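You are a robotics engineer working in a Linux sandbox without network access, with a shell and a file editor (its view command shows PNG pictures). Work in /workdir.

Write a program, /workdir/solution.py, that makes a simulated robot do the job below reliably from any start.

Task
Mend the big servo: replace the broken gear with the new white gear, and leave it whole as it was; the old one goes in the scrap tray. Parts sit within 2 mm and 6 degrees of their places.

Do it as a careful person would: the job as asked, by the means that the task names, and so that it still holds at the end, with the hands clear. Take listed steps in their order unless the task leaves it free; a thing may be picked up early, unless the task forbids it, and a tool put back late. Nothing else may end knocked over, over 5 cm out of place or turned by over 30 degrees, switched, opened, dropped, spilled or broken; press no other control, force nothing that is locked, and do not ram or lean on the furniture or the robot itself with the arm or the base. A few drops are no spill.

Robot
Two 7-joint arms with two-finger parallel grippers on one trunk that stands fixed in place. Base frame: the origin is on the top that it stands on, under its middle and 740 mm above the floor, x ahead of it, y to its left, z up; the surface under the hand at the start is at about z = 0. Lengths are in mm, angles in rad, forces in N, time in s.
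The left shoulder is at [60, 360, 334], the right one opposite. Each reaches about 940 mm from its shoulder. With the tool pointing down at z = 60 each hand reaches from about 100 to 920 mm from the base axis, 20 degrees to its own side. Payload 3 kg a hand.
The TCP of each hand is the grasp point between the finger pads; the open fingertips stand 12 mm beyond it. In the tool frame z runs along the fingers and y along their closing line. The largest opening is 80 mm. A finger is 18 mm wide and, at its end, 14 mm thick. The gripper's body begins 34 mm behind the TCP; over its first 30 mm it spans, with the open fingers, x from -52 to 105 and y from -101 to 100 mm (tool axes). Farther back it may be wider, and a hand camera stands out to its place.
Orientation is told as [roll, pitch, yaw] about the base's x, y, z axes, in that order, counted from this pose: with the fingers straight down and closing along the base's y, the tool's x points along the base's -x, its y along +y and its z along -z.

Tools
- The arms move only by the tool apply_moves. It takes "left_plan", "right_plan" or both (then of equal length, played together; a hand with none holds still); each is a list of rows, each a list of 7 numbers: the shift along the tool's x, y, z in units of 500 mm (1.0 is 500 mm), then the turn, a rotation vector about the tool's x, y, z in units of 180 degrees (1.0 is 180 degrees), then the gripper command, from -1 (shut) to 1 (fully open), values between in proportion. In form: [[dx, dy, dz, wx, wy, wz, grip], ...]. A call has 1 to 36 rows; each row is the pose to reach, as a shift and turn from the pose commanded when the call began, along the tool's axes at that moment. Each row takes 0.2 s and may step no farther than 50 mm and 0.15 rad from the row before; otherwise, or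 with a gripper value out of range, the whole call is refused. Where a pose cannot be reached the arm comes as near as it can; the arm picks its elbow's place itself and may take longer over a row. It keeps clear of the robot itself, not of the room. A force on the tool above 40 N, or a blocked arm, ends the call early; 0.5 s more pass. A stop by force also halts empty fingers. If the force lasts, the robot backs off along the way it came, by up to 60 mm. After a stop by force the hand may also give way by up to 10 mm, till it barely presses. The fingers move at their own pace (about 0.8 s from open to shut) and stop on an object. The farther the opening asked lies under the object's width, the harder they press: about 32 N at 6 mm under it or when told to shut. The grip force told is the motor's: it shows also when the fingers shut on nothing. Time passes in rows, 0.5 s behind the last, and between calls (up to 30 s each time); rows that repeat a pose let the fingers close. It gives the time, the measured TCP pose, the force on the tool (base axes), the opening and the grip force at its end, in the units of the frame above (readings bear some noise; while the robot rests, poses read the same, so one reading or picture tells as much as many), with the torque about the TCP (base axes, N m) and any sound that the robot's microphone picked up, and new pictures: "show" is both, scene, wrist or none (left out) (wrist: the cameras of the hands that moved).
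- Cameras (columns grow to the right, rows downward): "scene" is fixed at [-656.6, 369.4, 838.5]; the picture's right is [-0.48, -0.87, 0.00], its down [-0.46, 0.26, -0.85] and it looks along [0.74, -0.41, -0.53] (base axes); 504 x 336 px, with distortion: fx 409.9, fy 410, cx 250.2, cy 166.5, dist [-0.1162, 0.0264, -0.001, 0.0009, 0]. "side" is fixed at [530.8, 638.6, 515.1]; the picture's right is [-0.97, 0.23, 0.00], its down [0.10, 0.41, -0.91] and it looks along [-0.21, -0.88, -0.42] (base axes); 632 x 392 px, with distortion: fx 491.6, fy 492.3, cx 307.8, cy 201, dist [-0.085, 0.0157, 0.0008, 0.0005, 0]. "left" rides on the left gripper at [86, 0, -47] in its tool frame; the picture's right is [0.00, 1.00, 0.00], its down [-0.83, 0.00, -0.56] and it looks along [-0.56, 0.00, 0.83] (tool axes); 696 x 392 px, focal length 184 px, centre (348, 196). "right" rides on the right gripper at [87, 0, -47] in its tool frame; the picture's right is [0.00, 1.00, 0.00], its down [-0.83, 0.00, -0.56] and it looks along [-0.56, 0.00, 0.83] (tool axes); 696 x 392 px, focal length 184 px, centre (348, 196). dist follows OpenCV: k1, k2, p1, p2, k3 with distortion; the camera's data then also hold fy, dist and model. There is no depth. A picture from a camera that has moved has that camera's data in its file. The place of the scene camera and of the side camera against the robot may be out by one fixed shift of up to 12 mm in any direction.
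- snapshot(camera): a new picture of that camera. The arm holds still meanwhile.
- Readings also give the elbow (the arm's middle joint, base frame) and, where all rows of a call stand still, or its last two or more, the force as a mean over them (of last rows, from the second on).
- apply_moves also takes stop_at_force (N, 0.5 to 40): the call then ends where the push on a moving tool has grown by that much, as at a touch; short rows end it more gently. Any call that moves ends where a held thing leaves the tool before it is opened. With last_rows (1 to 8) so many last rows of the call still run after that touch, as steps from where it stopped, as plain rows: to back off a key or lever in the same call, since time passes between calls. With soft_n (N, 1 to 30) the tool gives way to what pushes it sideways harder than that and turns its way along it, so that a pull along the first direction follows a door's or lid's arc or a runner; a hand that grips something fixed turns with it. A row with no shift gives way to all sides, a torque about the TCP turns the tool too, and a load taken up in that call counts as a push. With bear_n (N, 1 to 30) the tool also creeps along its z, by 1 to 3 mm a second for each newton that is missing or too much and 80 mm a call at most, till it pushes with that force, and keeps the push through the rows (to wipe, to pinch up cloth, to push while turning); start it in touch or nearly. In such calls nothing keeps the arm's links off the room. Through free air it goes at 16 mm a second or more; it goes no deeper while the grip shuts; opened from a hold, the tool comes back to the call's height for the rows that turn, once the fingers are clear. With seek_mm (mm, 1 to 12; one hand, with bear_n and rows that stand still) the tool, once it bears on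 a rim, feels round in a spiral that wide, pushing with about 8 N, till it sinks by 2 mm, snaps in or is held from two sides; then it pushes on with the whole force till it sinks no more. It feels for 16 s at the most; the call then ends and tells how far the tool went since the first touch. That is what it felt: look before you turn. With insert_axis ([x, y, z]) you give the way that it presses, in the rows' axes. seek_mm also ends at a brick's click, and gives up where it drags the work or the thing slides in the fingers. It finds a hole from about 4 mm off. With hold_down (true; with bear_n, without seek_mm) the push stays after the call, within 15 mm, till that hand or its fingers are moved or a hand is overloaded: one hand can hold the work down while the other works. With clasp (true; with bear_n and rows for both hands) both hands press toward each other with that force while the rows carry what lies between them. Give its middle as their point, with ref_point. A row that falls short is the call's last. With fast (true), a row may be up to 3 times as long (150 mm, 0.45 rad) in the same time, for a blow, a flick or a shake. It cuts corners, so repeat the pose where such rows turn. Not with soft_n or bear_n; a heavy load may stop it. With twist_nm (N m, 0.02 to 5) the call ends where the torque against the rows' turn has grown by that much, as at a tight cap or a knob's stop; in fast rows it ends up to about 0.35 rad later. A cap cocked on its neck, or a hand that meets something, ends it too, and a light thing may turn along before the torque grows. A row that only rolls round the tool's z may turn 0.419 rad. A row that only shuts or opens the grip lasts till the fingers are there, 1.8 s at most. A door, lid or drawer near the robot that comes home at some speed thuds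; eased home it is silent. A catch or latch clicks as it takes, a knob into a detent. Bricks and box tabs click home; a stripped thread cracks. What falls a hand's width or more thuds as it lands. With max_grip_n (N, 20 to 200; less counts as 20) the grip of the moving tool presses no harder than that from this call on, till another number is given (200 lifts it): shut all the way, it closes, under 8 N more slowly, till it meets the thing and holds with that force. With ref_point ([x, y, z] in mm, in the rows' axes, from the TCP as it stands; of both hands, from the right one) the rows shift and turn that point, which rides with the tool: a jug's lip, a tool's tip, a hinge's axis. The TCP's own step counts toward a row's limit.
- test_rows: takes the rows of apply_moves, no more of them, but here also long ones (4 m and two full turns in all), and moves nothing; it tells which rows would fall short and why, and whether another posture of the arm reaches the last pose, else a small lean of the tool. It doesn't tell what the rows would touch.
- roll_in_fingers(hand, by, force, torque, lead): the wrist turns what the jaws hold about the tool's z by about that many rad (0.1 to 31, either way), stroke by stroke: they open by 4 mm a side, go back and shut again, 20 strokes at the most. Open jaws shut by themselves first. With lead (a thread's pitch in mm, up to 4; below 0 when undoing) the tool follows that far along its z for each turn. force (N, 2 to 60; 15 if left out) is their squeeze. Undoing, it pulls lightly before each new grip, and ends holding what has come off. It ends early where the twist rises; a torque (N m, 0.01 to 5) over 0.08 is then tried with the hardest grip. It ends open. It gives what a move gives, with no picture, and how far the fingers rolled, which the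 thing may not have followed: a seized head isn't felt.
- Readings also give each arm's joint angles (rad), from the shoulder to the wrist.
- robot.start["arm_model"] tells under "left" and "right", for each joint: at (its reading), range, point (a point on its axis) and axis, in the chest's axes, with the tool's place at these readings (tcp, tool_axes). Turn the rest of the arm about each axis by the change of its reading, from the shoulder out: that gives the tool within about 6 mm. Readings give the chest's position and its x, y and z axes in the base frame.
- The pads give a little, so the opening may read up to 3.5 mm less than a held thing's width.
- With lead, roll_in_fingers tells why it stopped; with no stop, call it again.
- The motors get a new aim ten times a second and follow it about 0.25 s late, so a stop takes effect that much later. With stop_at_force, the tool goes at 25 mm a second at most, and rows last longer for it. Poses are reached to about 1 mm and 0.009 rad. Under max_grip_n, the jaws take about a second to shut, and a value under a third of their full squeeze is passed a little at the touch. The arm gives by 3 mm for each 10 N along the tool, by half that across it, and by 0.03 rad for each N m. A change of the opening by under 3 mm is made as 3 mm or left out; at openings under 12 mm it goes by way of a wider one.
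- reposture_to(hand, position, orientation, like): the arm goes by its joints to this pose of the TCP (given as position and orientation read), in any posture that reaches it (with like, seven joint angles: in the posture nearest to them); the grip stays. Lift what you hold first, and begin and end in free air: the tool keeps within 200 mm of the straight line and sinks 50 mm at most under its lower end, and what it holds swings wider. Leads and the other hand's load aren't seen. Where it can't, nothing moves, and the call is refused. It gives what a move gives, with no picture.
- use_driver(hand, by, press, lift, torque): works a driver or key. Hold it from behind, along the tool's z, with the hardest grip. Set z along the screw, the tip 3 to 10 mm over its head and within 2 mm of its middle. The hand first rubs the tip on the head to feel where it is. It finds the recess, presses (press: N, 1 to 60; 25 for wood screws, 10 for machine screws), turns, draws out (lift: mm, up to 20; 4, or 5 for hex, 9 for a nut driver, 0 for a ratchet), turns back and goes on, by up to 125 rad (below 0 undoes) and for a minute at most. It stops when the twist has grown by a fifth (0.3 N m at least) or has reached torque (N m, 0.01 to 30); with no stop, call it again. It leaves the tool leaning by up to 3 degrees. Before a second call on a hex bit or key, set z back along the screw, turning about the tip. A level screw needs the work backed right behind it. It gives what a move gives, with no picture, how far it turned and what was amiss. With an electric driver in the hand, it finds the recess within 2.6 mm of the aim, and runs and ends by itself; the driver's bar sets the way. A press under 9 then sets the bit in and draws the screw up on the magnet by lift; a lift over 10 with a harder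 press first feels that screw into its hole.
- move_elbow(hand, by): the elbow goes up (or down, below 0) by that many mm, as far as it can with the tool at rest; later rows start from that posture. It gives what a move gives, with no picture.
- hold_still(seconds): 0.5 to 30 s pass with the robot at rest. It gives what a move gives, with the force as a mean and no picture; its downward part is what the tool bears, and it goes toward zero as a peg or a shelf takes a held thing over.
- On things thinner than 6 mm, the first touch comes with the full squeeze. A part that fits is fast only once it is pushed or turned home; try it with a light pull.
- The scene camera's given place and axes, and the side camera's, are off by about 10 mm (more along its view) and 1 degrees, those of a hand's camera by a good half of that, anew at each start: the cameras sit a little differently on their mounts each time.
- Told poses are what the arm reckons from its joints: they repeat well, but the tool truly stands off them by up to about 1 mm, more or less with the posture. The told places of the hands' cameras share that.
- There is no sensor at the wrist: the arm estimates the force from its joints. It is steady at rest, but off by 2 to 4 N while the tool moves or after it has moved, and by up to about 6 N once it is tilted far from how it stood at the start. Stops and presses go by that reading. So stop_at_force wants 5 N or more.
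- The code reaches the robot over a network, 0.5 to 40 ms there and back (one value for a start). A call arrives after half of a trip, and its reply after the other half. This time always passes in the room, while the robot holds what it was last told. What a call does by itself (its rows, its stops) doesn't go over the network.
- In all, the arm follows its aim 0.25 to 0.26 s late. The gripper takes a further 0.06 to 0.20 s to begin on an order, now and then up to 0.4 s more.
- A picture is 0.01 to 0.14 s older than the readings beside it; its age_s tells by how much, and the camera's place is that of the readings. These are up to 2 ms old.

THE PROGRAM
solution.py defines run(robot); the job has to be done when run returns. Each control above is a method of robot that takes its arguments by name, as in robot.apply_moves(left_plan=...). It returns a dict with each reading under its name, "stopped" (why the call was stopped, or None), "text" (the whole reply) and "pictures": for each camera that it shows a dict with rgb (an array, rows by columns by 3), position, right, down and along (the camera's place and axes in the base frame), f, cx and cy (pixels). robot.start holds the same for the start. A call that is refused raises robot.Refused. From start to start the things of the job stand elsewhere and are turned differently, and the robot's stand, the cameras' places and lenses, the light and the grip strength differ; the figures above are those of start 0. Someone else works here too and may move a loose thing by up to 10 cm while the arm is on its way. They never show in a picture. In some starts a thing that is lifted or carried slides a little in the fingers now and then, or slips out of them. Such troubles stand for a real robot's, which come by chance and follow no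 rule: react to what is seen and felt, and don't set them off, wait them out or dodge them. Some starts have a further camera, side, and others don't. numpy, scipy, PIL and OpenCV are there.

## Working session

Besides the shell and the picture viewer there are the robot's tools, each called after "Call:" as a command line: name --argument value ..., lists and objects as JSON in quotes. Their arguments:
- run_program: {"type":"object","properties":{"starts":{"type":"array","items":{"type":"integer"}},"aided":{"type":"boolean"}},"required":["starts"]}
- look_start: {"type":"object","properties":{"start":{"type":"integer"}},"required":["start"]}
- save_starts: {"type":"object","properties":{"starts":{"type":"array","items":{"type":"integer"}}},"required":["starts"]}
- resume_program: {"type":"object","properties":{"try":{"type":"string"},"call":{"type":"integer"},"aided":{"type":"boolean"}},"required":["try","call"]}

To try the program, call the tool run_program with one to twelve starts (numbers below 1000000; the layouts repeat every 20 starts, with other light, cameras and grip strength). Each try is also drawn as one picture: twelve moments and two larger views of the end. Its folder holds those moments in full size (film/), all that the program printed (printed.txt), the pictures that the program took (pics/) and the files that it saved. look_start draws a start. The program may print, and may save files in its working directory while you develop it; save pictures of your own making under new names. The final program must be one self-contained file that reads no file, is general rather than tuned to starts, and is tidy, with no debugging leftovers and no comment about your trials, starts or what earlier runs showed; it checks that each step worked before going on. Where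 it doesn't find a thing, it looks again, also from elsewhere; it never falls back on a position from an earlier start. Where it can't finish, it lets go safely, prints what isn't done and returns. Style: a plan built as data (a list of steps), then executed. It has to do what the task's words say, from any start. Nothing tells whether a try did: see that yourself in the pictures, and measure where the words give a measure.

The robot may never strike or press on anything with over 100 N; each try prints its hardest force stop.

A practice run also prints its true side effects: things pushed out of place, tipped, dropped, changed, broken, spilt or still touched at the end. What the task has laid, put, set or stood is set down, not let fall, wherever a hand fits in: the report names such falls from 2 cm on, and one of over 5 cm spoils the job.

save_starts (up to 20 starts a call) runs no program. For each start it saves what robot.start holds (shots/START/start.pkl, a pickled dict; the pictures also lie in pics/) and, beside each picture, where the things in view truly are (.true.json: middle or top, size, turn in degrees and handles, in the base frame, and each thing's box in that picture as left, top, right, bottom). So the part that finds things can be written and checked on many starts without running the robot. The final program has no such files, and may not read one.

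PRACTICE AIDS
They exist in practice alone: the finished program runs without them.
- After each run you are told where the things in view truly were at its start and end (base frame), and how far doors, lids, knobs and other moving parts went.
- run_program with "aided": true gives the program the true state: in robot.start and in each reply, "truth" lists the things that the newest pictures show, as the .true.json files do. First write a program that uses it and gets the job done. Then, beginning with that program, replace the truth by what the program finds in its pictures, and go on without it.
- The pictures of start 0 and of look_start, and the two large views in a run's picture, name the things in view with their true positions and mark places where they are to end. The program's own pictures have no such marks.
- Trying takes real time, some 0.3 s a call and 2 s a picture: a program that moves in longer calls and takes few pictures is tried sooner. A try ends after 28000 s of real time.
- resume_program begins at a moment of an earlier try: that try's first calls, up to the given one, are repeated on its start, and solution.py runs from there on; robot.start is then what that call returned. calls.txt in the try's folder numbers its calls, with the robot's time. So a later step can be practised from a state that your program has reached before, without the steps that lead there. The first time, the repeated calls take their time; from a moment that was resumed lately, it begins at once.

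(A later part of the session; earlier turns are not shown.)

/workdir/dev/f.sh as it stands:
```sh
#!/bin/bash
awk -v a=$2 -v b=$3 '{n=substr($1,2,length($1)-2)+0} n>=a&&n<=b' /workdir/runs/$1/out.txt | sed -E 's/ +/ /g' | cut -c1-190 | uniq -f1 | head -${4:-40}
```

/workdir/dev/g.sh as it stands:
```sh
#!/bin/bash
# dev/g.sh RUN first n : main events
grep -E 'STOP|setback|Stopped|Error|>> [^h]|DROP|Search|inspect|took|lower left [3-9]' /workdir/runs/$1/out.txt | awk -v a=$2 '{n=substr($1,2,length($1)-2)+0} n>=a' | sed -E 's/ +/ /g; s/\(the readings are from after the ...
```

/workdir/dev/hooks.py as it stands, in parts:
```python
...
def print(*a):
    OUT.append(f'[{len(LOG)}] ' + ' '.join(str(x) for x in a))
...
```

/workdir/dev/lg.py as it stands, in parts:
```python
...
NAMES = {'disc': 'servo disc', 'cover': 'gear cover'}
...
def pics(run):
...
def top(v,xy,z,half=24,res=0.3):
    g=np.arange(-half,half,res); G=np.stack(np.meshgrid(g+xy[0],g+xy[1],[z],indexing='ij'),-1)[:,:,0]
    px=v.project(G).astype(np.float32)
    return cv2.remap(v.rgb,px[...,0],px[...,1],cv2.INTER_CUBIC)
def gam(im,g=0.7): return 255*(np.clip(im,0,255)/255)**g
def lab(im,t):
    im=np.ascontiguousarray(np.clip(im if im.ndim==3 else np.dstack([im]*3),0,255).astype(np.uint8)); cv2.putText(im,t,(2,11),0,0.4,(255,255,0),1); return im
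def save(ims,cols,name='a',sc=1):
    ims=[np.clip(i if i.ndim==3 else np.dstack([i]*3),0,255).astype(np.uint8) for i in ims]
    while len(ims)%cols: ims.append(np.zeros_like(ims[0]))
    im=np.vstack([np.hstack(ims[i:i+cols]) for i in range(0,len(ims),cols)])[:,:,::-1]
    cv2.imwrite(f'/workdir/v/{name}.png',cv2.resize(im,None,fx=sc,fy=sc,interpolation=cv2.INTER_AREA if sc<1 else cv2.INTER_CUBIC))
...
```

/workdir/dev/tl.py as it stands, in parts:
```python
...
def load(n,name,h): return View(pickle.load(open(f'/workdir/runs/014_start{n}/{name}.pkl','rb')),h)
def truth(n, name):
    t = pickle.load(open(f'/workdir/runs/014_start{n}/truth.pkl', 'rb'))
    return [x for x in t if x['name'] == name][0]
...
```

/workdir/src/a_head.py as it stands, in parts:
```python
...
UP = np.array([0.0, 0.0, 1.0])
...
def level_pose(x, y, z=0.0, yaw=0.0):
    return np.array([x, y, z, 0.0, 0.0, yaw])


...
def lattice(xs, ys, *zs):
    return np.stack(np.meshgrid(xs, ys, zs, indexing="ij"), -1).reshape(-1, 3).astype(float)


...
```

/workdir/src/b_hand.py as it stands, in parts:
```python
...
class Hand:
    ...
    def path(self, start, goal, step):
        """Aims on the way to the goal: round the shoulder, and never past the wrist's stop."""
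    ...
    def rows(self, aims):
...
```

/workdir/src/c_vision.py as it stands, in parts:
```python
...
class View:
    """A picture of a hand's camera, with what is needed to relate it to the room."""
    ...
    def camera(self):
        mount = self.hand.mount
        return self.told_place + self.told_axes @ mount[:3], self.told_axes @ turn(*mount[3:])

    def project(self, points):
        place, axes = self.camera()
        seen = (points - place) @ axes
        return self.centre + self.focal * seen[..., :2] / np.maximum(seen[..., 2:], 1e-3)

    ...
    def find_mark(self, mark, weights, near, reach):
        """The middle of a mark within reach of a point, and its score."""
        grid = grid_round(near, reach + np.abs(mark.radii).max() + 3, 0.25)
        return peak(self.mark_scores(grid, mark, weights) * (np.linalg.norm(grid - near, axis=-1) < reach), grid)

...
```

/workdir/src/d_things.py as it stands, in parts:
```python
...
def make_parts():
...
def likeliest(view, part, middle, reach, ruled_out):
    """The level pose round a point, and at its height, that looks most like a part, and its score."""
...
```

Call:
run_program --starts '[250,251,252,253,254,255,256,257,258,259,260,262]' --aided true

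```text
start 250: the program ran to its end; ended at 545 s after 559 calls; force stops 0; side effects: none; picture: runs/045_start250/film.png
truly, at the start (base frame, mm): white gear middle [183.0, 217.0, 11.0], turned -105.0 degrees; gear cover middle [203.0, 50.0, 63.0], turned -90.0 degrees; servo disc middle [203.0, 33.0, 84.0], turned -90.0 degrees; scrap tray top [310.0, -43.0, 4.0], turned -68.0 degrees; servo leaflet middle [507.0, -69.0, 133.0], turned -96.0 degrees; number three rib middle [404.0, 476.0, 18.0], turned 180.0 degrees; number six rib middle [437.0, 483.0, 18.0], turned -180.0 degrees; number eight rib middle [371.0, 487.0, 18.0], turned -180.0 degrees; number one rib middle [338.0, 471.0, 18.0], turned 180.0 degrees; number five rib middle [305.0, 480.0, 18.0], turned -180.0 degrees
truly, at the end (base frame, mm): white gear middle [203.0, 33.0, 58.0], turned -106.0 degrees; gear cover middle [203.0, 50.0, 63.0], turned -90.0 degrees; servo disc middle [203.0, 33.0, 84.0], turned -90.0 degrees; broken gear middle [318.0, -40.0, 9.0], turned -158.0 degrees; scrap tray top [310.0, -43.0, 4.0], turned -68.0 degrees
calls 445 cpu 11 setbacks 0 | [445] The servo is mended.

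start 251: the program ran to its end; ended at 542 s after 565 calls; force stops 0; side effects: none; picture: runs/045_start251/film.png
truly, at the start (base frame, mm): white gear middle [254.0, 210.0, 11.0], turned -113.0 degrees; gear cover middle [253.0, 50.0, 63.0], turned -90.0 degrees; servo disc middle [253.0, 33.0, 84.0], turned -90.0 degrees; scrap tray top [317.0, -134.0, 4.0], turned -78.0 degrees; servo leaflet middle [519.0, -68.0, 133.0], turned -101.0 degrees; number three rib middle [454.0, 476.0, 18.0], turned 180.0 degrees; number six rib middle [487.0, 483.0, 18.0], turned -180.0 degrees; number one rib middle [388.0, 471.0, 18.0], turned 180.0 degrees; number eight rib middle [421.0, 487.0, 18.0], turned -180.0 degrees; number five rib middle [355.0, 480.0, 18.0], turned -180.0 degrees; number nine rib middle [322.0, 489.0, 18.0], turned -180.0 degrees; number two rib middle [289.0, 474.0, 18.0], turned -180.0 degrees
truly, at the end (base frame, mm): white gear middle [254.0, 210.0, 11.0], turned -113.0 degrees; brass gear middle [253.0, 52.0, 63.0], turned -90.0 degrees; output gear middle [180.0, -39.0, 12.0], turned -119.0 degrees; gear cover middle [359.0, 80.0, 15.0], turned 30.0 degrees; servo disc middle [141.0, 141.0, 5.0], turned -61.0 degrees; broken gear middle [253.0, 33.0, 58.0], turned -90.0 degrees; scrap tray top [317.0, -134.0, 4.0], turned -78.0 degrees
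calls 347 cpu 45 setbacks 0 | o be seen lying flat anywhere. Not done: take the output gear off; take the brass gear off; put the broken gear in the tray; put the white gear on; put the brass gear back; put the output gear back; put the cover back; put the disc back; see that the broken gear is still in the tray; clear the hands

start 252: the program ran to its end; ended at 578 s after 606 calls; force stops 0; side effects: none; picture: runs/045_start252/film.png
truly, at the start (base frame, mm): white gear middle [304.0, 239.0, 15.0], turned -84.0 degrees; gear cover middle [253.0, 50.0, 63.0], turned -90.0 degrees; servo disc middle [253.0, 33.0, 84.0], turned -90.0 degrees; scrap tray top [337.0, -43.0, 4.0], turned -151.0 degrees; servo leaflet middle [537.0, 100.0, 133.0], turned -95.0 degrees; number six rib middle [487.0, 483.0, 18.0], turned -180.0 degrees; number three rib middle [454.0, 476.0, 18.0], turned -180.0 degrees; scrap tray middle [337.0, -43.0, 10.0], turned -151.0 degrees; number eight rib middle [421.0, 487.0, 18.0], turned -180.0 degrees; number one rib middle [388.0, 472.0, 18.0], turned -180.0 degrees; number five rib middle [355.0, 481.0, 18.0], turned -180.0 degrees; number nine rib middle [322.0, 490.0, 18.0], turned -180.0 degrees; number two rib middle [289.0, 474.0, 18.0], turned -180.0 degrees; number seven rib middle [256.0, 485.0, 18.0], turned -180.0 degrees
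truly, at the end (base frame, mm): white gear middle [253.0, 33.0, 58.0], turned -84.0 degrees; gear cover middle [253.0, 50.0, 63.0], turned -90.0 degrees; servo disc middle [253.0, 33.0, 84.0], turned -90.0 degrees; broken gear middle [334.0, -37.0, 9.0], turned -47.0 degrees; scrap tray top [337.0, -43.0, 4.0], turned -151.0 degrees
calls 487 cpu 11 setbacks 0 | [487] The servo is mended.

start 253: the program ran to its end; ended at 650 s after 636 calls; force stops 0; side effects: none; picture: runs/045_start253/film.png
truly, at the start (base frame, mm): white gear middle [233.0, 222.0, 15.0], turned -77.0 degrees; gear cover middle [253.0, 50.0, 63.0], turned -90.0 degrees; servo disc middle [253.0, 33.0, 84.0], turned -90.0 degrees; scrap tray top [188.0, -119.0, 4.0], turned -80.0 degrees; servo leaflet middle [534.0, 105.0, 133.0], turned -105.0 degrees; number three rib middle [454.0, 476.0, 18.0], turned -180.0 degrees; number six rib middle [487.0, 483.0, 18.0], turned -180.0 degrees; number eight rib middle [421.0, 487.0, 18.0], turned -180.0 degrees; number one rib middle [388.0, 472.0, 18.0], turned -180.0 degrees; number five rib middle [355.0, 481.0, 18.0], turned -180.0 degrees; number two rib middle [289.0, 474.0, 18.0], turned -180.0 degrees
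truly, at the end (base frame, mm): white gear middle [253.0, 33.0, 58.0], turned -78.0 degrees; gear cover middle [253.0, 50.0, 63.0], turned -90.0 degrees; servo disc middle [253.0, 33.0, 84.0], turned -89.0 degrees; broken gear middle [188.0, -121.0, 9.0], turned 9.0 degrees; scrap tray top [188.0, -119.0, 4.0], turned -80.0 degrees
calls 508 cpu 13 setbacks 0 | [508] The servo is mended.

start 254: the program ran to its end; ended at 679 s after 688 calls; force stops 0; side effects: none; picture: runs/045_start254/film.png
truly, at the start (base frame, mm): white gear middle [267.0, 232.0, 11.0], turned -102.0 degrees; gear cover middle [253.0, 50.0, 63.0], turned -90.0 degrees; servo disc middle [253.0, 33.0, 84.0], turned -90.0 degrees; scrap tray top [256.0, -114.0, 4.0], turned -64.0 degrees; servo leaflet middle [509.0, 36.0, 133.0], turned -96.0 degrees; number six rib middle [487.0, 483.0, 18.0], turned -180.0 degrees; number three rib middle [454.0, 476.0, 18.0], turned 180.0 degrees; number eight rib middle [421.0, 487.0, 18.0], turned -180.0 degrees
truly, at the end (base frame, mm): white gear middle [253.0, 33.0, 58.0], turned -41.0 degrees; gear cover middle [253.0, 50.0, 63.0], turned -90.0 degrees; servo disc middle [253.0, 33.0, 84.0], turned -90.0 degrees; broken gear middle [256.0, -115.0, 9.0], turned 26.0 degrees; scrap tray top [256.0, -114.0, 4.0], turned -64.0 degrees
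calls 547 cpu 14 setbacks 1 | [547] The servo is mended.

start 255: the program ran to its end; ended at 615 s after 622 calls; force stops 0; side effects: none; picture: runs/045_start255/film.png
truly, at the start (base frame, mm): white gear middle [243.0, 225.0, 15.0], turned -57.0 degrees; gear cover middle [253.0, 50.0, 63.0], turned -90.0 degrees; servo disc middle [253.0, 33.0, 84.0], turned -90.0 degrees; scrap tray top [241.0, -187.0, 4.0], turned -91.0 degrees; servo leaflet middle [517.0, -39.0, 133.0], turned -101.0 degrees; scrap tray middle [241.0, -187.0, 10.0], turned -91.0 degrees; number six rib middle [487.0, 483.0, 18.0], turned -180.0 degrees; number three rib middle [454.0, 476.0, 18.0], turned -180.0 degrees
truly, at the end (base frame, mm): white gear middle [253.0, 33.0, 58.0], turned -57.0 degrees; gear cover middle [253.0, 50.0, 63.0], turned -90.0 degrees; servo disc middle [253.0, 33.0, 84.0], turned -89.0 degrees; broken gear middle [242.0, -186.0, 9.0], turned 179.0 degrees; scrap tray top [241.0, -187.0, 4.0], turned -91.0 degrees
calls 499 cpu 14 setbacks 0 | [499] The servo is mended.

start 256: the program ran to its end; ended at 689 s after 690 calls; force stops 0; side effects: none; picture: runs/045_start256/film.png
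truly, at the start (base frame, mm): white gear middle [273.0, 236.0, 16.0], turned -88.0 degrees; gear cover middle [253.0, 50.0, 63.0], turned -90.0 degrees; servo disc middle [253.0, 33.0, 84.0], turned -90.0 degrees; scrap tray top [275.0, -108.0, 4.0], turned 162.0 degrees; servo leaflet middle [477.0, 5.0, 133.0], turned -98.0 degrees; number six rib middle [487.0, 483.0, 18.0], turned -180.0 degrees; number three rib middle [454.0, 476.0, 18.0], turned 180.0 degrees; number eight rib middle [421.0, 487.0, 18.0], turned -180.0 degrees; number one rib middle [388.0, 471.0, 18.0], turned 180.0 degrees; number five rib middle [355.0, 480.0, 18.0], turned -180.0 degrees; number nine rib middle [322.0, 489.0, 18.0], turned -180.0 degrees; scrap tray middle [275.0, -108.0, 10.0], turned 162.0 degrees; number two rib middle [289.0, 474.0, 18.0], turned -180.0 degrees; number seven rib middle [256.0, 485.0, 18.0], turned -180.0 degrees
truly, at the end (base frame, mm): white gear middle [253.0, 33.0, 58.0], turned -58.0 degrees; gear cover middle [253.0, 50.0, 63.0], turned -90.0 degrees; servo disc middle [253.0, 33.0, 84.0], turned -90.0 degrees; broken gear middle [274.0, -108.0, 9.0], turned 179.0 degrees; scrap tray top [275.0, -108.0, 4.0], turned 162.0 degrees
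calls 548 cpu 15 setbacks 1 | [548] The servo is mended.

start 257: the program ran to its end; ended at 588 s after 568 calls; force stops 0; side effects: none; picture: runs/045_start257/film.png
truly, at the start (base frame, mm): white gear middle [280.0, 169.0, 11.0], turned -78.0 degrees; gear cover middle [203.0, 0.0, 63.0], turned -90.0 degrees; servo disc middle [203.0, -17.0, 84.0], turned -90.0 degrees; scrap tray top [192.0, -244.0, 4.0], turned -52.0 degrees; servo leaflet middle [471.0, -92.0, 133.0], turned -99.0 degrees
truly, at the end (base frame, mm): white gear middle [203.0, -17.0, 58.0], turned -63.0 degrees; gear cover middle [203.0, 0.0, 63.0], turned -90.0 degrees; servo disc middle [203.0, -17.0, 84.0], turned -90.0 degrees; broken gear middle [192.0, -244.0, 9.0], turned -142.0 degrees; scrap tray top [192.0, -244.0, 4.0], turned -52.0 degrees
calls 450 cpu 12 setbacks 0 | [450] The servo is mended.

start 258: the program ran to its end; ended at 549 s after 548 calls; force stops 0; side effects: none; picture: runs/045_start258/film.png
truly, at the start (base frame, mm): white gear middle [204.0, 194.0, 11.0], turned -99.0 degrees; gear cover middle [203.0, 50.0, 63.0], turned -90.0 degrees; servo disc middle [203.0, 33.0, 84.0], turned -90.0 degrees; scrap tray top [108.0, -119.0, 4.0], turned -59.0 degrees; servo leaflet middle [488.0, -1.0, 133.0], turned -103.0 degrees; number six rib middle [437.0, 483.0, 18.0], turned -180.0 degrees; number three rib middle [404.0, 476.0, 18.0], turned 180.0 degrees
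truly, at the end (base frame, mm): white gear middle [203.0, 33.0, 58.0], turned -39.0 degrees; gear cover middle [203.0, 50.0, 63.0], turned -90.0 degrees; servo disc middle [203.0, 33.0, 84.0], turned -89.0 degrees; broken gear middle [109.0, -119.0, 9.0], turned 166.0 degrees; scrap tray top [108.0, -119.0, 4.0], turned -59.0 degrees
calls 434 cpu 13 setbacks 0 | [434] The servo is mended.

start 259: the program ran to its end; ended at 632 s after 662 calls; force stops 0; side effects: none; picture: runs/045_start259/film.png
truly, at the start (base frame, mm): white gear middle [259.0, 215.0, 11.0], turned -116.0 degrees; gear cover middle [253.0, 50.0, 63.0], turned -90.0 degrees; servo disc middle [253.0, 33.0, 84.0], turned -90.0 degrees; scrap tray top [293.0, -140.0, 4.0], turned -88.0 degrees; servo leaflet middle [526.0, -80.0, 133.0], turned -77.0 degrees; number three rib middle [454.0, 476.0, 18.0], turned 180.0 degrees; number six rib middle [487.0, 483.0, 18.0], turned -180.0 degrees; number eight rib middle [421.0, 487.0, 18.0], turned -180.0 degrees; number one rib middle [388.0, 471.0, 18.0], turned 180.0 degrees; number five rib middle [355.0, 480.0, 18.0], turned -180.0 degrees; number nine rib middle [322.0, 489.0, 18.0], turned -180.0 degrees; number two rib middle [289.0, 474.0, 18.0], turned -180.0 degrees; number seven rib middle [256.0, 485.0, 18.0], turned -180.0 degrees; number four rib middle [223.0, 478.0, 18.0], turned -180.0 degrees
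truly, at the end (base frame, mm): white gear middle [253.0, 33.0, 58.0], turned -116.0 degrees; gear cover middle [253.0, 50.0, 63.0], turned -90.0 degrees; servo disc middle [253.0, 33.0, 84.0], turned -90.0 degrees; broken gear middle [302.0, -140.0, 9.0], turned -179.0 degrees; scrap tray top [293.0, -140.0, 4.0], turned -88.0 degrees
calls 521 cpu 13 setbacks 1 | [521] The servo is mended.

start 260: the program ran to its end; ended at 539 s after 556 calls; force stops 0; side effects: none; picture: runs/045_start260/film.png
truly, at the start (base frame, mm): white gear middle [265.0, 83.0, 11.0], turned -77.0 degrees; gear cover middle [253.0, -50.0, 63.0], turned -90.0 degrees; servo disc middle [253.0, -67.0, 84.0], turned -90.0 degrees; scrap tray top [108.0, -111.0, 4.0], turned 113.0 degrees; servo leaflet middle [563.0, -43.0, 133.0], turned -73.0 degrees
truly, at the end (base frame, mm): white gear middle [253.0, -67.0, 58.0], turned -25.0 degrees; gear cover middle [253.0, -50.0, 63.0], turned -90.0 degrees; servo disc middle [253.0, -67.0, 84.0], turned -90.0 degrees; broken gear middle [108.0, -111.0, 9.0], turned 157.0 degrees; scrap tray top [108.0, -111.0, 4.0], turned 113.0 degrees; number six rib middle [487.0, 383.0, 18.0], turned -180.0 degrees; number three rib middle [454.0, 376.0, 18.0], turned 180.0 degrees
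calls 438 cpu 12 setbacks 0 | [438] The servo is mended.

start 262: the program ran to its end; ended at 591 s after 615 calls; force stops 0; side effects: none; picture: runs/045_start262/film.png
truly, at the start (base frame, mm): white gear middle [196.0, 133.0, 16.0], turned -105.0 degrees; gear cover middle [203.0, 0.0, 63.0], turned -90.0 degrees; servo disc middle [203.0, -17.0, 84.0], turned -90.0 degrees; scrap tray top [296.0, 29.0, 4.0], turned -60.0 degrees; servo leaflet middle [520.0, -20.0, 133.0], turned -75.0 degrees; number six rib middle [437.0, 433.0, 18.0], turned -180.0 degrees; number three rib middle [404.0, 426.0, 18.0], turned -180.0 degrees; number eight rib middle [371.0, 437.0, 18.0], turned -180.0 degrees; number one rib middle [338.0, 422.0, 18.0], turned -180.0 degrees; number five rib middle [305.0, 431.0, 18.0], turned -180.0 degrees
truly, at the end (base frame, mm): white gear middle [203.0, -17.0, 58.0], turned -107.0 degrees; gear cover middle [203.0, 0.0, 63.0], turned -90.0 degrees; servo disc middle [203.0, -17.0, 84.0], turned -90.0 degrees; broken gear middle [297.0, 30.0, 9.0], turned 29.0 degrees; scrap tray top [296.0, 29.0, 4.0], turned -60.0 degrees
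calls 489 cpu 11 setbacks 0 | [489] The servo is mended.
```

```bash
cd /workdir; dev/f.sh 045_start251 120 200 24; dev/g.sh 045_start251 200 12; cat dev/q4.py
```

```text
[131] took output gear right w 8.3 [-0.1 -0. 25.2]
[140] let go (180.0 -39.9 -0.1 | 0 0 61.3)
[145] inspect output gear False guess (180.0 -39.9 -0.1 | 0 0 61.3) true (180 -39 0 | 0 -119)
[192] test 9 (row 4: the arm would meet the robot's body
[192] test 21 (row 20: the arm would meet the robot's body
[199] >> Search output gear 140 False
[337] >> Search output gear 280 False
[337] Stopped: the output gear is not to be seen lying flat anywhere. Not done: take the output gear off; take the brass gear
exec(open('dev/lg.py').read())
ims=[]
P=make_parts()
a=sys.argv[1:]
for run,name,lo,hi in zip(a[::4],a[1::4],a[2::4],a[3::4]):
    name=[k for k in P if k.startswith(name)][0]; part=P[name]
    V=[v for v in pics(run) if int(lo)<=v.i<=int(hi)]
    for v in V[-2:]:
        t=v.truth.get(NAMES.get(name,name)) or t; c=np.array(t['centre']); z=t['foot_top_z'][0]
        g=np.array([c[0],c[1],z])
        r=[v.find_mark(m,part.weights,g+m.height*UP,5) for m in part.marks]
        print(run,v.i,v.stack[-30:],v.tcp,[((p-g).round(1)[:2].tolist(),round(float(s),2)) for p,s in r])
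        ims.append(lab(gam(top(v,c,z+4,30,0.25)),f'{run[4:]} {v.i}'))
save(ims,min(len(ims),6),'a')
```

```bash
cd /workdir; cat dev/lg.py; python3 dev/q4.py 045_start251 output 141 145 045_start251 output 146 150 045_start251 output 151 156
```

```text
import pickle,time,glob,sys
for f in sorted(glob.glob('/workdir/src/[a-d]_*.py')): exec(open(f).read())
NAMES = {'disc': 'servo disc', 'cover': 'gear cover'}
class H: pass
def pics(run):
    L=pickle.load(open(f'/workdir/runs/{run}/log.pkl','rb'))
    for i,e in enumerate(L):
        for k,p in e['pictures'].items():
            h=H(); h.mount=e['mount'] if i>40 else L[45]['mount']
            v=View({**p,'rgb':cv2.imdecode(p['rgb'],-1)},h)
            v.e=e; v.i=i+1; v.run=run; v.stack='/'.join(e['stack']); s=e['side']
            v.tcp=np.array(e[s+'_position']); v.R=Rotation.from_euler('xyz', e[s+'_orientation']).as_matrix() @ TOOL_DOWN
            v.truth={t['name']:t for t in e.get('truth') or [] if 'centre' in t}
            yield v
def top(v,xy,z,half=24,res=0.3):
    g=np.arange(-half,half,res); G=np.stack(np.meshgrid(g+xy[0],g+xy[1],[z],indexing='ij'),-1)[:,:,0]
    px=v.project(G).astype(np.float32)
    return cv2.remap(v.rgb,px[...,0],px[...,1],cv2.INTER_CUBIC)
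def gam(im,g=0.7): return 255*(np.clip(im,0,255)/255)**g
def lab(im,t):
    im=np.ascontiguousarray(np.clip(im if im.ndim==3 else np.dstack([im]*3),0,255).astype(np.uint8)); cv2.putText(im,t,(2,11),0,0.4,(255,255,0),1); return im
def save(ims,cols,name='a',sc=1):
    ims=[np.clip(i if i.ndim==3 else np.dstack([i]*3),0,255).astype(np.uint8) for i in ims]
    while len(ims)%cols: ims.append(np.zeros_like(ims[0]))
    im=np.vstack([np.hstack(ims[i:i+cols]) for i in range(0,len(ims),cols)])[:,:,::-1]
    cv2.imwrite(f'/workdir/v/{name}.png',cv2.resize(im,None,fx=sc,fy=sc,interpolation=cv2.INTER_AREA if sc<1 else cv2.INTER_CUBIC))
def target(v):
    P=v.e['poses']; c=v.camera()[0][:2] if 'look_down' in v.stack else v.tcp[:2]
    return min((k for k in P if P[k] is not None and P[k][2]<30),key=lambda k:np.linalg.norm(P[k][:2]-c))
RUNS=['016_start0']+[f'017_start{n}' for n in (1,2,4,5,6)]
def plot(D,names,w=1300,h=230,lim=330):
    im=np.full((h,w,3),255,np.uint8); D=np.array(D,float); cols=[(255,0,0),(0,0,0),(0,160,0),(0,0,255),(255,0,255),(0,190,190),(200,140,0)]
    for g in range(-300,301,100): cv2.line(im,(0,int(h/2-g*h/2/lim)),(w,int(h/2-g*h/2/lim)),(200,200,200) if g else (120,120,120),1)
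    for k in range(D.shape[1]):
        cv2.polylines(im,[np.c_[np.linspace(0,w,len(D)),h/2-D[:,k]*h/2/lim].astype(np.int32)],False,cols[k],1,cv2.LINE_AA); cv2.putText(im,names[k],(5+90*k,12),0,0.45,cols[k],1)
    return im
045_start251 143 /locate/inspect/look_down/look [227.4 -92.1  59. ] [([0.0, -1.0], 0.56)]
045_start251 145 /locate/inspect/look_down/look [249.  -56.2  58.5] [([0.0, -1.1], 1.01)]
045_start251 147 f/locate/search/look_down/look [207.3  10.5 103.5] [([0.4, -0.9], 0.43)]
045_start251 149 f/locate/search/look_down/look [129.5  -2.   70.4] [([0.5, -0.9], 0.31)]
045_start251 153 f/locate/search/look_down/look [179.4  87.8 103.5] [([-0.0, -1.0], 0.32)]
045_start251 155 f/locate/search/look_down/look [249.7  17.3 103. ] [([-0.2, -1.2], 0.39)]
```

View /workdir/v/a.png

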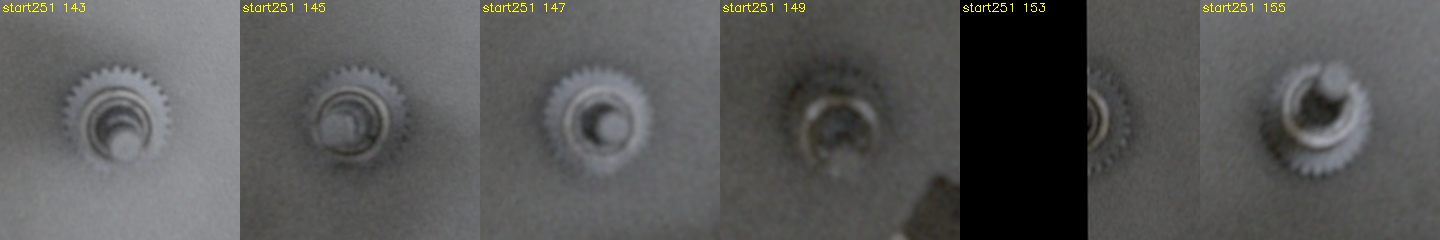

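```bash
cd /workdir; cat > dev/q40.py <<'E'
# dataset of views of each part lying upright (small crops kept as views)
exec(open('dev/lg.py').read())
import os
D=[]
for d in sorted(glob.glob('runs/0[234]*_start*')):
    if int(d[5:8])<24 or not os.path.exists(d+'/log.pkl'): continue
    L=pickle.load(open(d+'/log.pkl','rb'))
    for i,e in enumerate(L):
        if not e['pictures'] or i<45: continue
        T={t['name']:t for t in e.get('truth') or [] if 'centre' in t}
        p=list(e['pictures'].values())[0]
        D.append(dict(run=d[5:],i=i+1,pic=p,mount=e['mount'],truth=T,stack='/'.join(e['stack']),load=e['load'],poses=e['poses']))
pickle.dump(D,open('v/allviews.pkl','wb')); print(len(D),len({d['run'] for d in D}))
E
python3 dev/q40.py; ls -la v/allviews.pkl; nproc; free -g | head -2
```

```text
-rw-r--r-- 1 agent agent 787739248 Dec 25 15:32 v/allviews.pkl
2
               total        used        free      shared  buff/cache   available
Mem:               3           0           3           0           0           3bash: 13905 Killed                     python3 dev/q40.py
```

```bash
cd /workdir; rm v/allviews.pkl; df -h /workdir | tail -1; cat > dev/q40.py <<'E'
# dataset: crops round each part lying loose and upright
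exec(open('dev/lg.py').read())
import os
D=[]; P=make_parts()
for d in sorted(glob.glob('runs/0[234]*_start*')):
    if int(d[5:8])<24 or not os.path.exists(d+'/log.pkl'): continue
    for v in pics(d[5:]):
        if v.i<45 or 'look_down' not in v.stack: continue
        for name,part in P.items():
            t=v.truth.get(NAMES.get(name,name))
            if not t or t['tilt']>2 or v.e['load']==name: continue
            c=np.array(t['centre'],float); c[2]=t['foot_top_z'][0]
            if part.boxy: c[:2]+=17*np.array([math.cos(math.radians(t['yaw'])),math.sin(math.radians(t['yaw']))])
            if c[2]>30: continue
            cam=v.camera()[0]; off=np.linalg.norm(cam[:2]-c[:2])
            if off>190: continue
            px=v.project(c+lattice((-30,30),(-30,30),0,30)); m=v.project(c+lattice((-14,14),(-14,14),10))
            if (m<3).any() or (m>v.size-3).any(): continue
            lo=np.clip(px.min(0),0,v.size).astype(int); hi=np.clip(px.max(0)+1,0,v.size).astype(int)
            D.append(dict(name=name,run=v.run,i=v.i,stack=v.stack,c=c,rgb=v.rgb[lo[1]:hi[1],lo[0]:hi[0]].clip(0,255).astype(np.uint8),centre=v.centre-lo,
                          cam=v.camera(),f=v.focal,off=off,h=cam[2]-c[2],known=v.e['poses'][name]))
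pickle.dump(D,open('v/crops.pkl','wb')); 
import collections; print(len(D),len({d['run'] for d in D}),collections.Counter(d['name'] for d in D))
E
time python3 dev/q40.py; ls -la v/crops.pkl
```

```text
/dev/vda        252G   12G   70G  15% /
8699 155 Counter({'disc': 2254, 'broken gear': 1808, 'output gear': 1419, 'white gear': 1174, 'cover': 1159, 'brass gear': 885})
-rw-r--r-- 1 agent agent 541580098 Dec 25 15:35 v/crops.pkl
real	2m42.443s
user	2m24.838s
sys	0m14.039s
```

```bash
cd /workdir; cat > dev/cr.py <<'E'
exec(open('dev/lg.py').read())
import collections
class CV(View):
    def __init__(s,d): s.rgb=np.maximum(d['rgb'],1).astype(np.float32); s.centre=d['centre']; s.focal=d['f']; s.cam=d['cam']; s.size=np.array(s.rgb.shape[1::-1]); s.d=d
    def camera(s): return s.cam
P=make_parts()
def load(n): return pickle.load(open(f'v/crops_{n[:3]}.pkl','rb'))
E
python3 - <<'E'
import pickle
D=pickle.load(open('/workdir/v/crops.pkl','rb'))
for n in {d['name'] for d in D}: pickle.dump([d for d in D if d['name']==n],open(f'/workdir/v/crops_{n[:3]}.pkl','wb'))
E
rm v/crops.pkl; cat > dev/q41.py <<'E'
exec(open('dev/cr.py').read())
for n,part in P.items():
    D=load(n); rows=[]
    for d in D:
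        if d['off']>110: continue
        v=CV(d); rows.append([d['h'],d['off'],'inspect' in d['stack'] and d['off']<50]+[v.find_mark(m,part.weights,d['c']+m.height*UP,3)[1] for m in part.marks])
    R=np.array(rows); close=R[R[:,2]>0]; far=R[(R[:,2]==0)&(R[:,0]>130)]
    print(n,'close',len(close),np.percentile(close[:,3:],[0,1,5,25,50],axis=0).T.round(2).tolist(),'\n     far',len(far),np.percentile(far[:,3:],[0,5,25,50],axis=0).T.round(2).tolist())
E
time python3 dev/q41.py
```

```text
disc close 539 [[0.93, 0.95, 0.96, 0.98, 0.99], [0.91, 0.93, 0.98, 1.01, 1.03]] 
     far 295 [[0.79, 0.95, 0.98, 1.0], [0.4, 0.69, 0.84, 0.93]]
cover close 482 [[0.0, 1.01, 1.03, 1.04, 1.04]] 
     far 136 [[0.94, 0.97, 1.0, 1.02]]
output gear close 464 [[0.56, 0.72, 0.9, 1.07, 1.14]] 
     far 130 [[0.05, 0.27, 0.69, 0.91]]
brass gear close 506 [[0.9, 0.92, 0.94, 0.96, 0.97], [0.96, 1.03, 1.04, 1.05, 1.05]] 
     far 60 [[0.95, 0.95, 0.96, 0.97], [0.99, 1.02, 1.03, 1.05]]
broken gear close 520 [[0.86, 0.9, 0.93, 0.96, 0.98], [1.02, 1.03, 1.05, 1.06, 1.06]] 
     far 637 [[0.68, 0.92, 0.98, 0.99], [0.68, 1.03, 1.05, 1.06]]
white gear close 364 [[0.89, 0.91, 0.93, 0.96, 0.97], [1.03, 1.04, 1.05, 1.06, 1.07]] 
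     far 198 [[0.81, 0.91, 0.95, 0.97], [1.01, 1.03, 1.05, 1.06]]
real	0m52.177s
user	0m51.333s
sys	0m0.351s
```

```bash
cd /workdir; cat > dev/q42.py <<'E'
exec(open('dev/cr.py').read())
part=P['output gear']; D=[d for d in load('out') if d['off']<130]; m=part.marks[0]
for d in D:
    v=CV(d); d['p'],d['s']=v.find_mark(m,part.weights,d['c']+11*UP,3)
ims=[]
close=sorted([d for d in D if d['off']<50 and d['h']<125],key=lambda d:d['s']); far=sorted([d for d in D if d['h']>130],key=lambda d:d['s'])
print(len(close),len(far))
for d in close[:10]+close[100::150][:2]+far[:60:3]+far[100::20][:4]:
    im=top(CV(d),d['c'],11,20,0.333); im=im*(130/np.median(im))
    ims.append(lab(im,'%.2f %d %d'%(d['s'],d['h'],d['off'])))
save(ims,12,'a')
E
python3 dev/q42.py
```

```text
454 261
```

View /workdir/v/a.png

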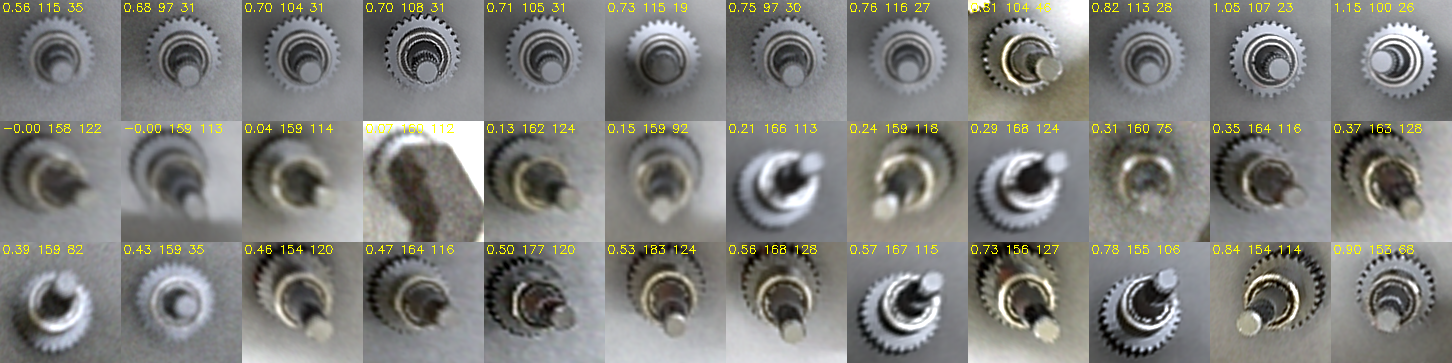

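```bash
cd /workdir; cat > dev/q43.py <<'E'
exec(open('dev/cr.py').read())
part=P['output gear']; D=[d for d in load('out') if d['off']<130]
close=[d for d in D if d['off']<50 and d['h']<125]; far=[d for d in D if d['h']>130]
for d in D: d['v']=CV(d); d['ref']=d['v'].find_mark(part.marks[0],part.weights,d['c']+11*UP,3)
for m in eval(sys.argv[1]):
    out=[]
    for S in (close,far):
        r=[d['v'].find_mark(m,part.weights,d['c']+m.height*UP,3) for d in S]
        e=[np.linalg.norm((p-d['ref'][0])[:2]) for (p,s),d in zip(r,S) if d['ref'][1]>0.9]
        out.append((np.percentile([s for p,s in r],[0,1,5,25,50]).round(2).tolist(),np.percentile(e,[50,95,100]).round(2).tolist()))
    print(m.height,m.radii,m.blur,*out,flush=True)
E
python3 dev/q43.py "[Mark(11,r,b,1) for r,b in (((6.6,-7.8,9),.4),((-5.6,9),.6),((-5.2,9.2),.6),((-5.2,9.2),.9),((-5.6,9),.4),((-5.5,6.6,-7.8,9),.4),((9,),.5),((9.3,),.7),((-5.5,),.6),((-5,),.8))]+[Mark(5,(13,),.9,1),Mark(5,(12.3,),.9,1),Mark(3,(12.8,),.9,1),Mark(24,(4,),.6,1),Mark(24,(3.7,),.5,1)]"
```

```text
11 (6.6, -7.8, 9) 0.4 ([0.33, 0.43, 0.54, 0.64, 0.68], [0.0, 0.0, 0.0]) ([0.0, -0.0, 0.08, 0.36, 0.49], [0.0, 0.0, 0.0])
11 (-5.6, 9) 0.6 ([0.06, 0.12, 0.14, 0.2, 0.23], [2.61, 2.91, 4.14]) ([0.04, 0.15, 0.17, 0.25, 0.32], [0.19, 2.92, 3.16])
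11 (-5.2, 9.2) 0.6 ([0.09, 0.12, 0.15, 0.22, 0.27], [0.25, 3.2, 3.66]) ([0.04, 0.14, 0.19, 0.31, 0.4], [0.16, 3.05, 3.15])
11 (-5.2, 9.2) 0.9 ([0.07, 0.09, 0.14, 0.22, 0.27], [2.77, 3.4, 4.01]) ([0.03, 0.12, 0.16, 0.24, 0.32], [1.42, 3.17, 3.29])
11 (-5.6, 9) 0.4 ([0.18, 0.23, 0.26, 0.36, 0.44], [0.1, 0.26, 2.92]) ([0.06, 0.17, 0.24, 0.35, 0.45], [0.06, 0.15, 0.24])
11 (-5.5, 6.6, -7.8, 9) 0.4 ([0.37, 0.41, 0.46, 0.53, 0.57], [0.04, 0.09, 0.12]) ([0.06, 0.14, 0.2, 0.37, 0.49], [0.02, 0.1, 0.14])
11 (9,) 0.5 ([0.03, 0.09, 0.17, 0.43, 0.54], [0.18, 2.49, 3.59]) ([0.0, 0.0, 0.1, 0.31, 0.41], [0.15, 0.41, 3.01])
11 (9.3,) 0.7 ([0.0, 0.04, 0.13, 0.4, 0.53], [0.19, 3.13, 3.97]) ([0.0, 0.0, 0.06, 0.28, 0.41], [0.21, 0.64, 3.23])
11 (-5.5,) 0.6 ([0.09, 0.12, 0.16, 0.23, 0.3], [2.63, 2.9, 3.75]) ([0.1, 0.19, 0.27, 0.41, 0.55], [2.39, 2.81, 3.0])
11 (-5,) 0.8 ([0.07, 0.09, 0.12, 0.23, 0.34], [2.89, 3.38, 3.74]) ([0.08, 0.14, 0.25, 0.42, 0.56], [2.57, 3.14, 3.44])
5 (13,) 0.9 ([0.0, 0.0, 0.0, 0.08, 0.25], [0.59, 26.61, 27.88]) ([0.0, 0.0, 0.0, 0.15, 0.32], [0.78, 26.05, 26.35])
5 (12.3,) 0.9 ([0.0, 0.0, 0.07, 0.35, 0.47], [0.56, 1.24, 26.69]) ([0.0, 0.0, 0.07, 0.25, 0.41], [0.4, 25.05, 25.36])
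3 (12.8,) 0.9 ([0.0, 0.0, 0.0, 0.27, 0.41], [0.64, 25.34, 27.48]) ([0.0, 0.0, 0.0, 0.2, 0.39], [1.37, 25.77, 26.07])
24 (4,) 0.6 ([0.13, 0.29, 0.4, 0.55, 0.62], [0.53, 2.26, 3.14]) ([0.0, 0.03, 0.1, 0.29, 0.51], [1.05, 2.03, 2.25])
24 (3.7,) 0.5 ([0.19, 0.32, 0.42, 0.58, 0.71], [0.68, 2.05, 4.22]) ([0.0, 0.04, 0.12, 0.38, 0.61], [0.98, 2.3, 3.07])
```

```bash
cd /workdir; cat > dev/q44.py <<'E'
exec(open('dev/cr.py').read())
for n in ('output gear','brass gear','disc','cover'):
    part=P[n]; D=load(n); rows=[]
    for d in D[::1 if n[0]=='o' else 3]:
        v=CV(d); rows.append([d['h'],d['off'],np.mean([v.find_mark(m,part.weights,d['c']+m.height*UP,3)[1] for m in part.marks])])
    R=np.array(rows); print(n)
    for h in ((85,125),(125,200)):
        for o in ((0,50),(50,80),(80,110),(110,150)):
            s=R[(R[:,0]>h[0])&(R[:,0]<h[1])&(R[:,1]>=o[0])&(R[:,1]<o[1]),2]
            if len(s): print('  ',h,o,len(s),np.percentile(s,[0,5,25,50]).round(2))
E
python3 dev/q44.py; cat > dev/q45.py <<'E'
# negatives of the output gear's mark in whole views
exec(open('dev/lg.py').read())
import os,random
part=make_parts()['output gear']; out=[]; ims=[]
for d in sorted(glob.glob('runs/04[0-5]*_start*'))[::2]:
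    V=[v for v in pics(d[5:]) if v.i>45 and 'look_down' in v.stack]
    for v in V[::max(1,len(V)//5)]:
        t=v.truth.get('output gear'); c=v.camera()[0]*[1,1,0]
        ruled=[p[:3]+make_parts()[k].marks[-1].height*UP for k,p in v.e['poses'].items() if p is not None and k!='output gear']+([np.r_[t['centre'][:2],t['foot_top_z'][0]+11]] if t else [])
        part.pose=level_pose(0,0)
        s,g=max((likeliest(v,part,c+z*UP,160,ruled) for z in (0,8)),key=lambda f:f[0]); out.append(s); ims.append((s,lab(gam(top(v,g,g[2]+11,20,0.333)),'%.2f'%s)))
print(len(out),np.percentile(out,[5,50,75,95,100]).round(2))
save([i for s,i in sorted(ims,key=lambda x:-x[0])[:48:2]],12,'a')
E
time python3 dev/q45.py
```

```text
output gear
   (85, 125) (0, 50) 454 [0.56 0.89 1.06 1.14]
   (85, 125) (50, 80) 40 [0.67 0.74 0.82 0.95]
   (85, 125) (80, 110) 108 [0.18 0.31 0.7  0.85]
   (85, 125) (110, 150) 126 [0.02 0.15 0.4  0.55]
   (125, 200) (0, 50) 40 [0.29 0.62 1.05 1.15]
   (125, 200) (50, 80) 43 [0.31 0.4  0.73 0.92]
   (125, 200) (80, 110) 57 [0.05 0.14 0.58 0.77]
   (125, 200) (110, 150) 236 [0.   0.01 0.44 0.66]
brass gear
   (85, 125) (0, 50) 165 [0.96 0.99 1.   1.01]
   (85, 125) (50, 80) 10 [0.96 0.97 1.01 1.03]
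   (85, 125) (80, 110) 7 [0.97 0.97 0.99 1.01]
   (85, 125) (110, 150) 19 [0.86 0.9  0.95 0.99]
   (125, 200) (0, 50) 5 [0.99 0.99 1.   1.  ]
   (125, 200) (50, 80) 2 [1.02 1.02 1.02 1.02]
   (125, 200) (80, 110) 13 [0.99 0.99 1.   1.01]
   (125, 200) (110, 150) 37 [0.92 0.97 1.   1.01]
disc
   (85, 125) (0, 50) 147 [0.98 0.99 1.   1.01]
   (85, 125) (50, 80) 38 [0.59 0.88 0.95 0.96]
   (85, 125) (80, 110) 53 [0.71 0.86 0.9  0.93]
   (85, 125) (110, 150) 42 [0.74 0.77 0.87 0.91]
   (125, 200) (0, 50) 41 [0.92 0.95 0.98 0.99]
   (125, 200) (50, 80) 34 [0.79 0.86 0.94 0.97]
   (125, 200) (80, 110) 53 [0.7  0.79 0.86 0.93]
   (125, 200) (110, 150) 104 [0.17 0.4  0.78 0.87]
cover
   (85, 125) (0, 50) 82 [1.01 1.03 1.04 1.05]
   (85, 125) (50, 80) 3 [1.01 1.01 1.01 1.02]
   (85, 125) (80, 110) 14 [0.92 0.95 0.98 1.  ]
   (85, 125) (110, 150) 18 [0.33 0.37 0.7  0.95]
   (125, 200) (0, 50) 91 [1.   1.02 1.03 1.04]
   (125, 200) (50, 80) 14 [0.99 1.   1.02 1.02]
   (125, 200) (80, 110) 17 [0.94 0.95 0.98 1.01]
   (125, 200) (110, 150) 75 [0.28 0.63 0.98 1.02]
154 [0.26 0.3  0.33 0.37 0.4 ]
real	1m18.444s
user	1m14.653s
sys	0m3.695s
```

View /workdir/v/a.png

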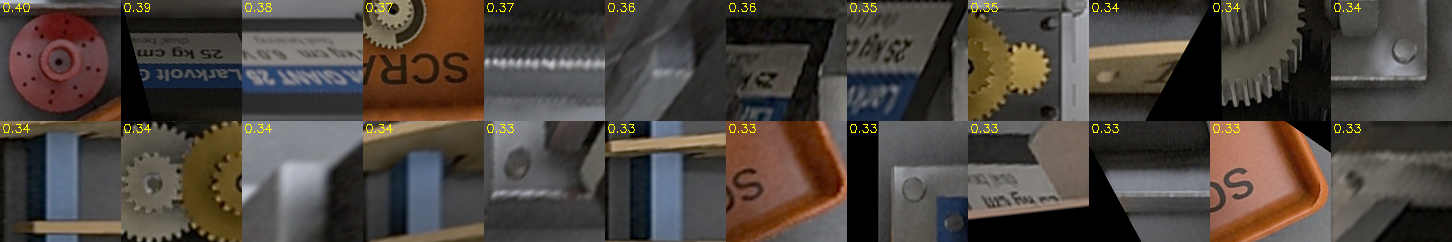

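```bash
cd /workdir; cat > dev/q46.py <<'E'
exec(open('dev/cr.py').read())
part=P['output gear']; part.pose=level_pose(0,0)
D=[d for d in load('out') if d['off']<80 and d['h']<125]; F=[d for d in load('out') if d['off']<80 and d['h']>125]
for d in D+F: d['v']=CV(d); d['s']=d['v'].find_mark(part.marks[0],part.weights,d['c']+11*UP,3)[1]
D=sorted(D,key=lambda d:d['s']); D=D[:60]+D[60::15]
B=[]
for d in D[:60]:
    v=CV(d); v.rgb=cv2.GaussianBlur(v.rgb,(0,0),0.6); B.append(dict(d,v=v))
N=[]
for d in sorted(glob.glob('runs/04[0-5]*_start*'))[::5]:
    V=[v for v in pics(d[5:]) if v.i>45 and 'look_down' in v.stack]
    for v in V[::max(1,len(V)//3)]:
        t=v.truth.get('output gear')
        N.append((v,v.camera()[0]*[1,1,0],[p[:3]+P[k].marks[-1].height*UP for k,p in v.e['poses'].items() if p is not None and k!='output gear']+([np.r_[t['centre'][:2],t['foot_top_z'][0]+11]] if t else [])))
L0=View.lightness
for m,hp in eval(sys.argv[1]):
    def light(s,pts,w):
        l=L0(s,pts,w); pitch=pts[1,0,0]-pts[0,0,0]
        return (l-hp[0]*cv2.GaussianBlur(l,(0,0),hp[1]/pitch))*hp[2] if hp else l
    View.lightness=light; part.marks=(m,)
    neg=np.array([likeliest(v,part,c,160,r)[0] for v,c,r in N]); n=neg.max()
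    print(m.radii,m.blur,hp,'neg',np.percentile(neg,[50,100]).round(2),*[(np.percentile([d['v'].find_mark(m,part.weights,d['c']+11*UP,3)[1] for d in S],[0,10,50])/n).round(2) for S in (D,B,F)],flush=True)
E
time python3 dev/q46.py "[(Mark(11,r,b,1),hp) for r,b in (((6.6,-7.8,9),.4),((-5.5,6.6,-7.8,9),.4)) for hp in (None,(.8,1,2),(1,1,2),(1,.7,3),(1,1.5,1.5))]"
```

```text
(6.6, -7.8, 9) 0.4 None neg [0.18 0.24] [1.39 1.86 2.26] [0.98 1.46 1.98] [0.72 1.56 2.55]
(6.6, -7.8, 9) 0.4 (0.8, 1, 2) neg [0.22 0.36] [1.46 1.61 1.81] [1.32 1.5  1.69] [0.9  1.52 1.9 ]
(6.6, -7.8, 9) 0.4 (1, 1, 2) neg [0.25 0.39] [1.4  1.51 1.72] [1.38 1.49 1.6 ] [0.95 1.49 1.77]
(6.6, -7.8, 9) 0.4 (1, 0.7, 3) neg [0.25 0.4 ] [1.35 1.49 1.7 ] [1.42 1.5  1.61] [1.   1.54 1.72]
(6.6, -7.8, 9) 0.4 (1, 1.5, 1.5) neg [0.23 0.38] [1.36 1.46 1.65] [1.28 1.38 1.52] [0.82 1.36 1.75]
(-5.5, 6.6, -7.8, 9) 0.4 None neg [0.15 0.25] [1.49 1.77 2.1 ] [1.16 1.47 1.76] [0.7  1.31 2.26]
(-5.5, 6.6, -7.8, 9) 0.4 (0.8, 1, 2) neg [0.17 0.31] [1.48 1.75 1.98] [1.43 1.57 1.84] [0.53 1.55 2.05]
(-5.5, 6.6, -7.8, 9) 0.4 (1, 1, 2) neg [0.18 0.34] [1.4  1.64 1.85] [1.36 1.5  1.71] [0.54 1.46 1.85]
(-5.5, 6.6, -7.8, 9) 0.4 (1, 0.7, 3) neg [0.21 0.37] [1.34 1.59 1.72] [1.33 1.51 1.63] [0.6  1.44 1.75]
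(-5.5, 6.6, -7.8, 9) 0.4 (1, 1.5, 1.5) neg [0.16 0.27] [1.6  1.84 2.13] [1.47 1.59 1.98] [0.49 1.62 2.23]
real	1m29.245s
user	1m27.648s
sys	0m1.950s
```

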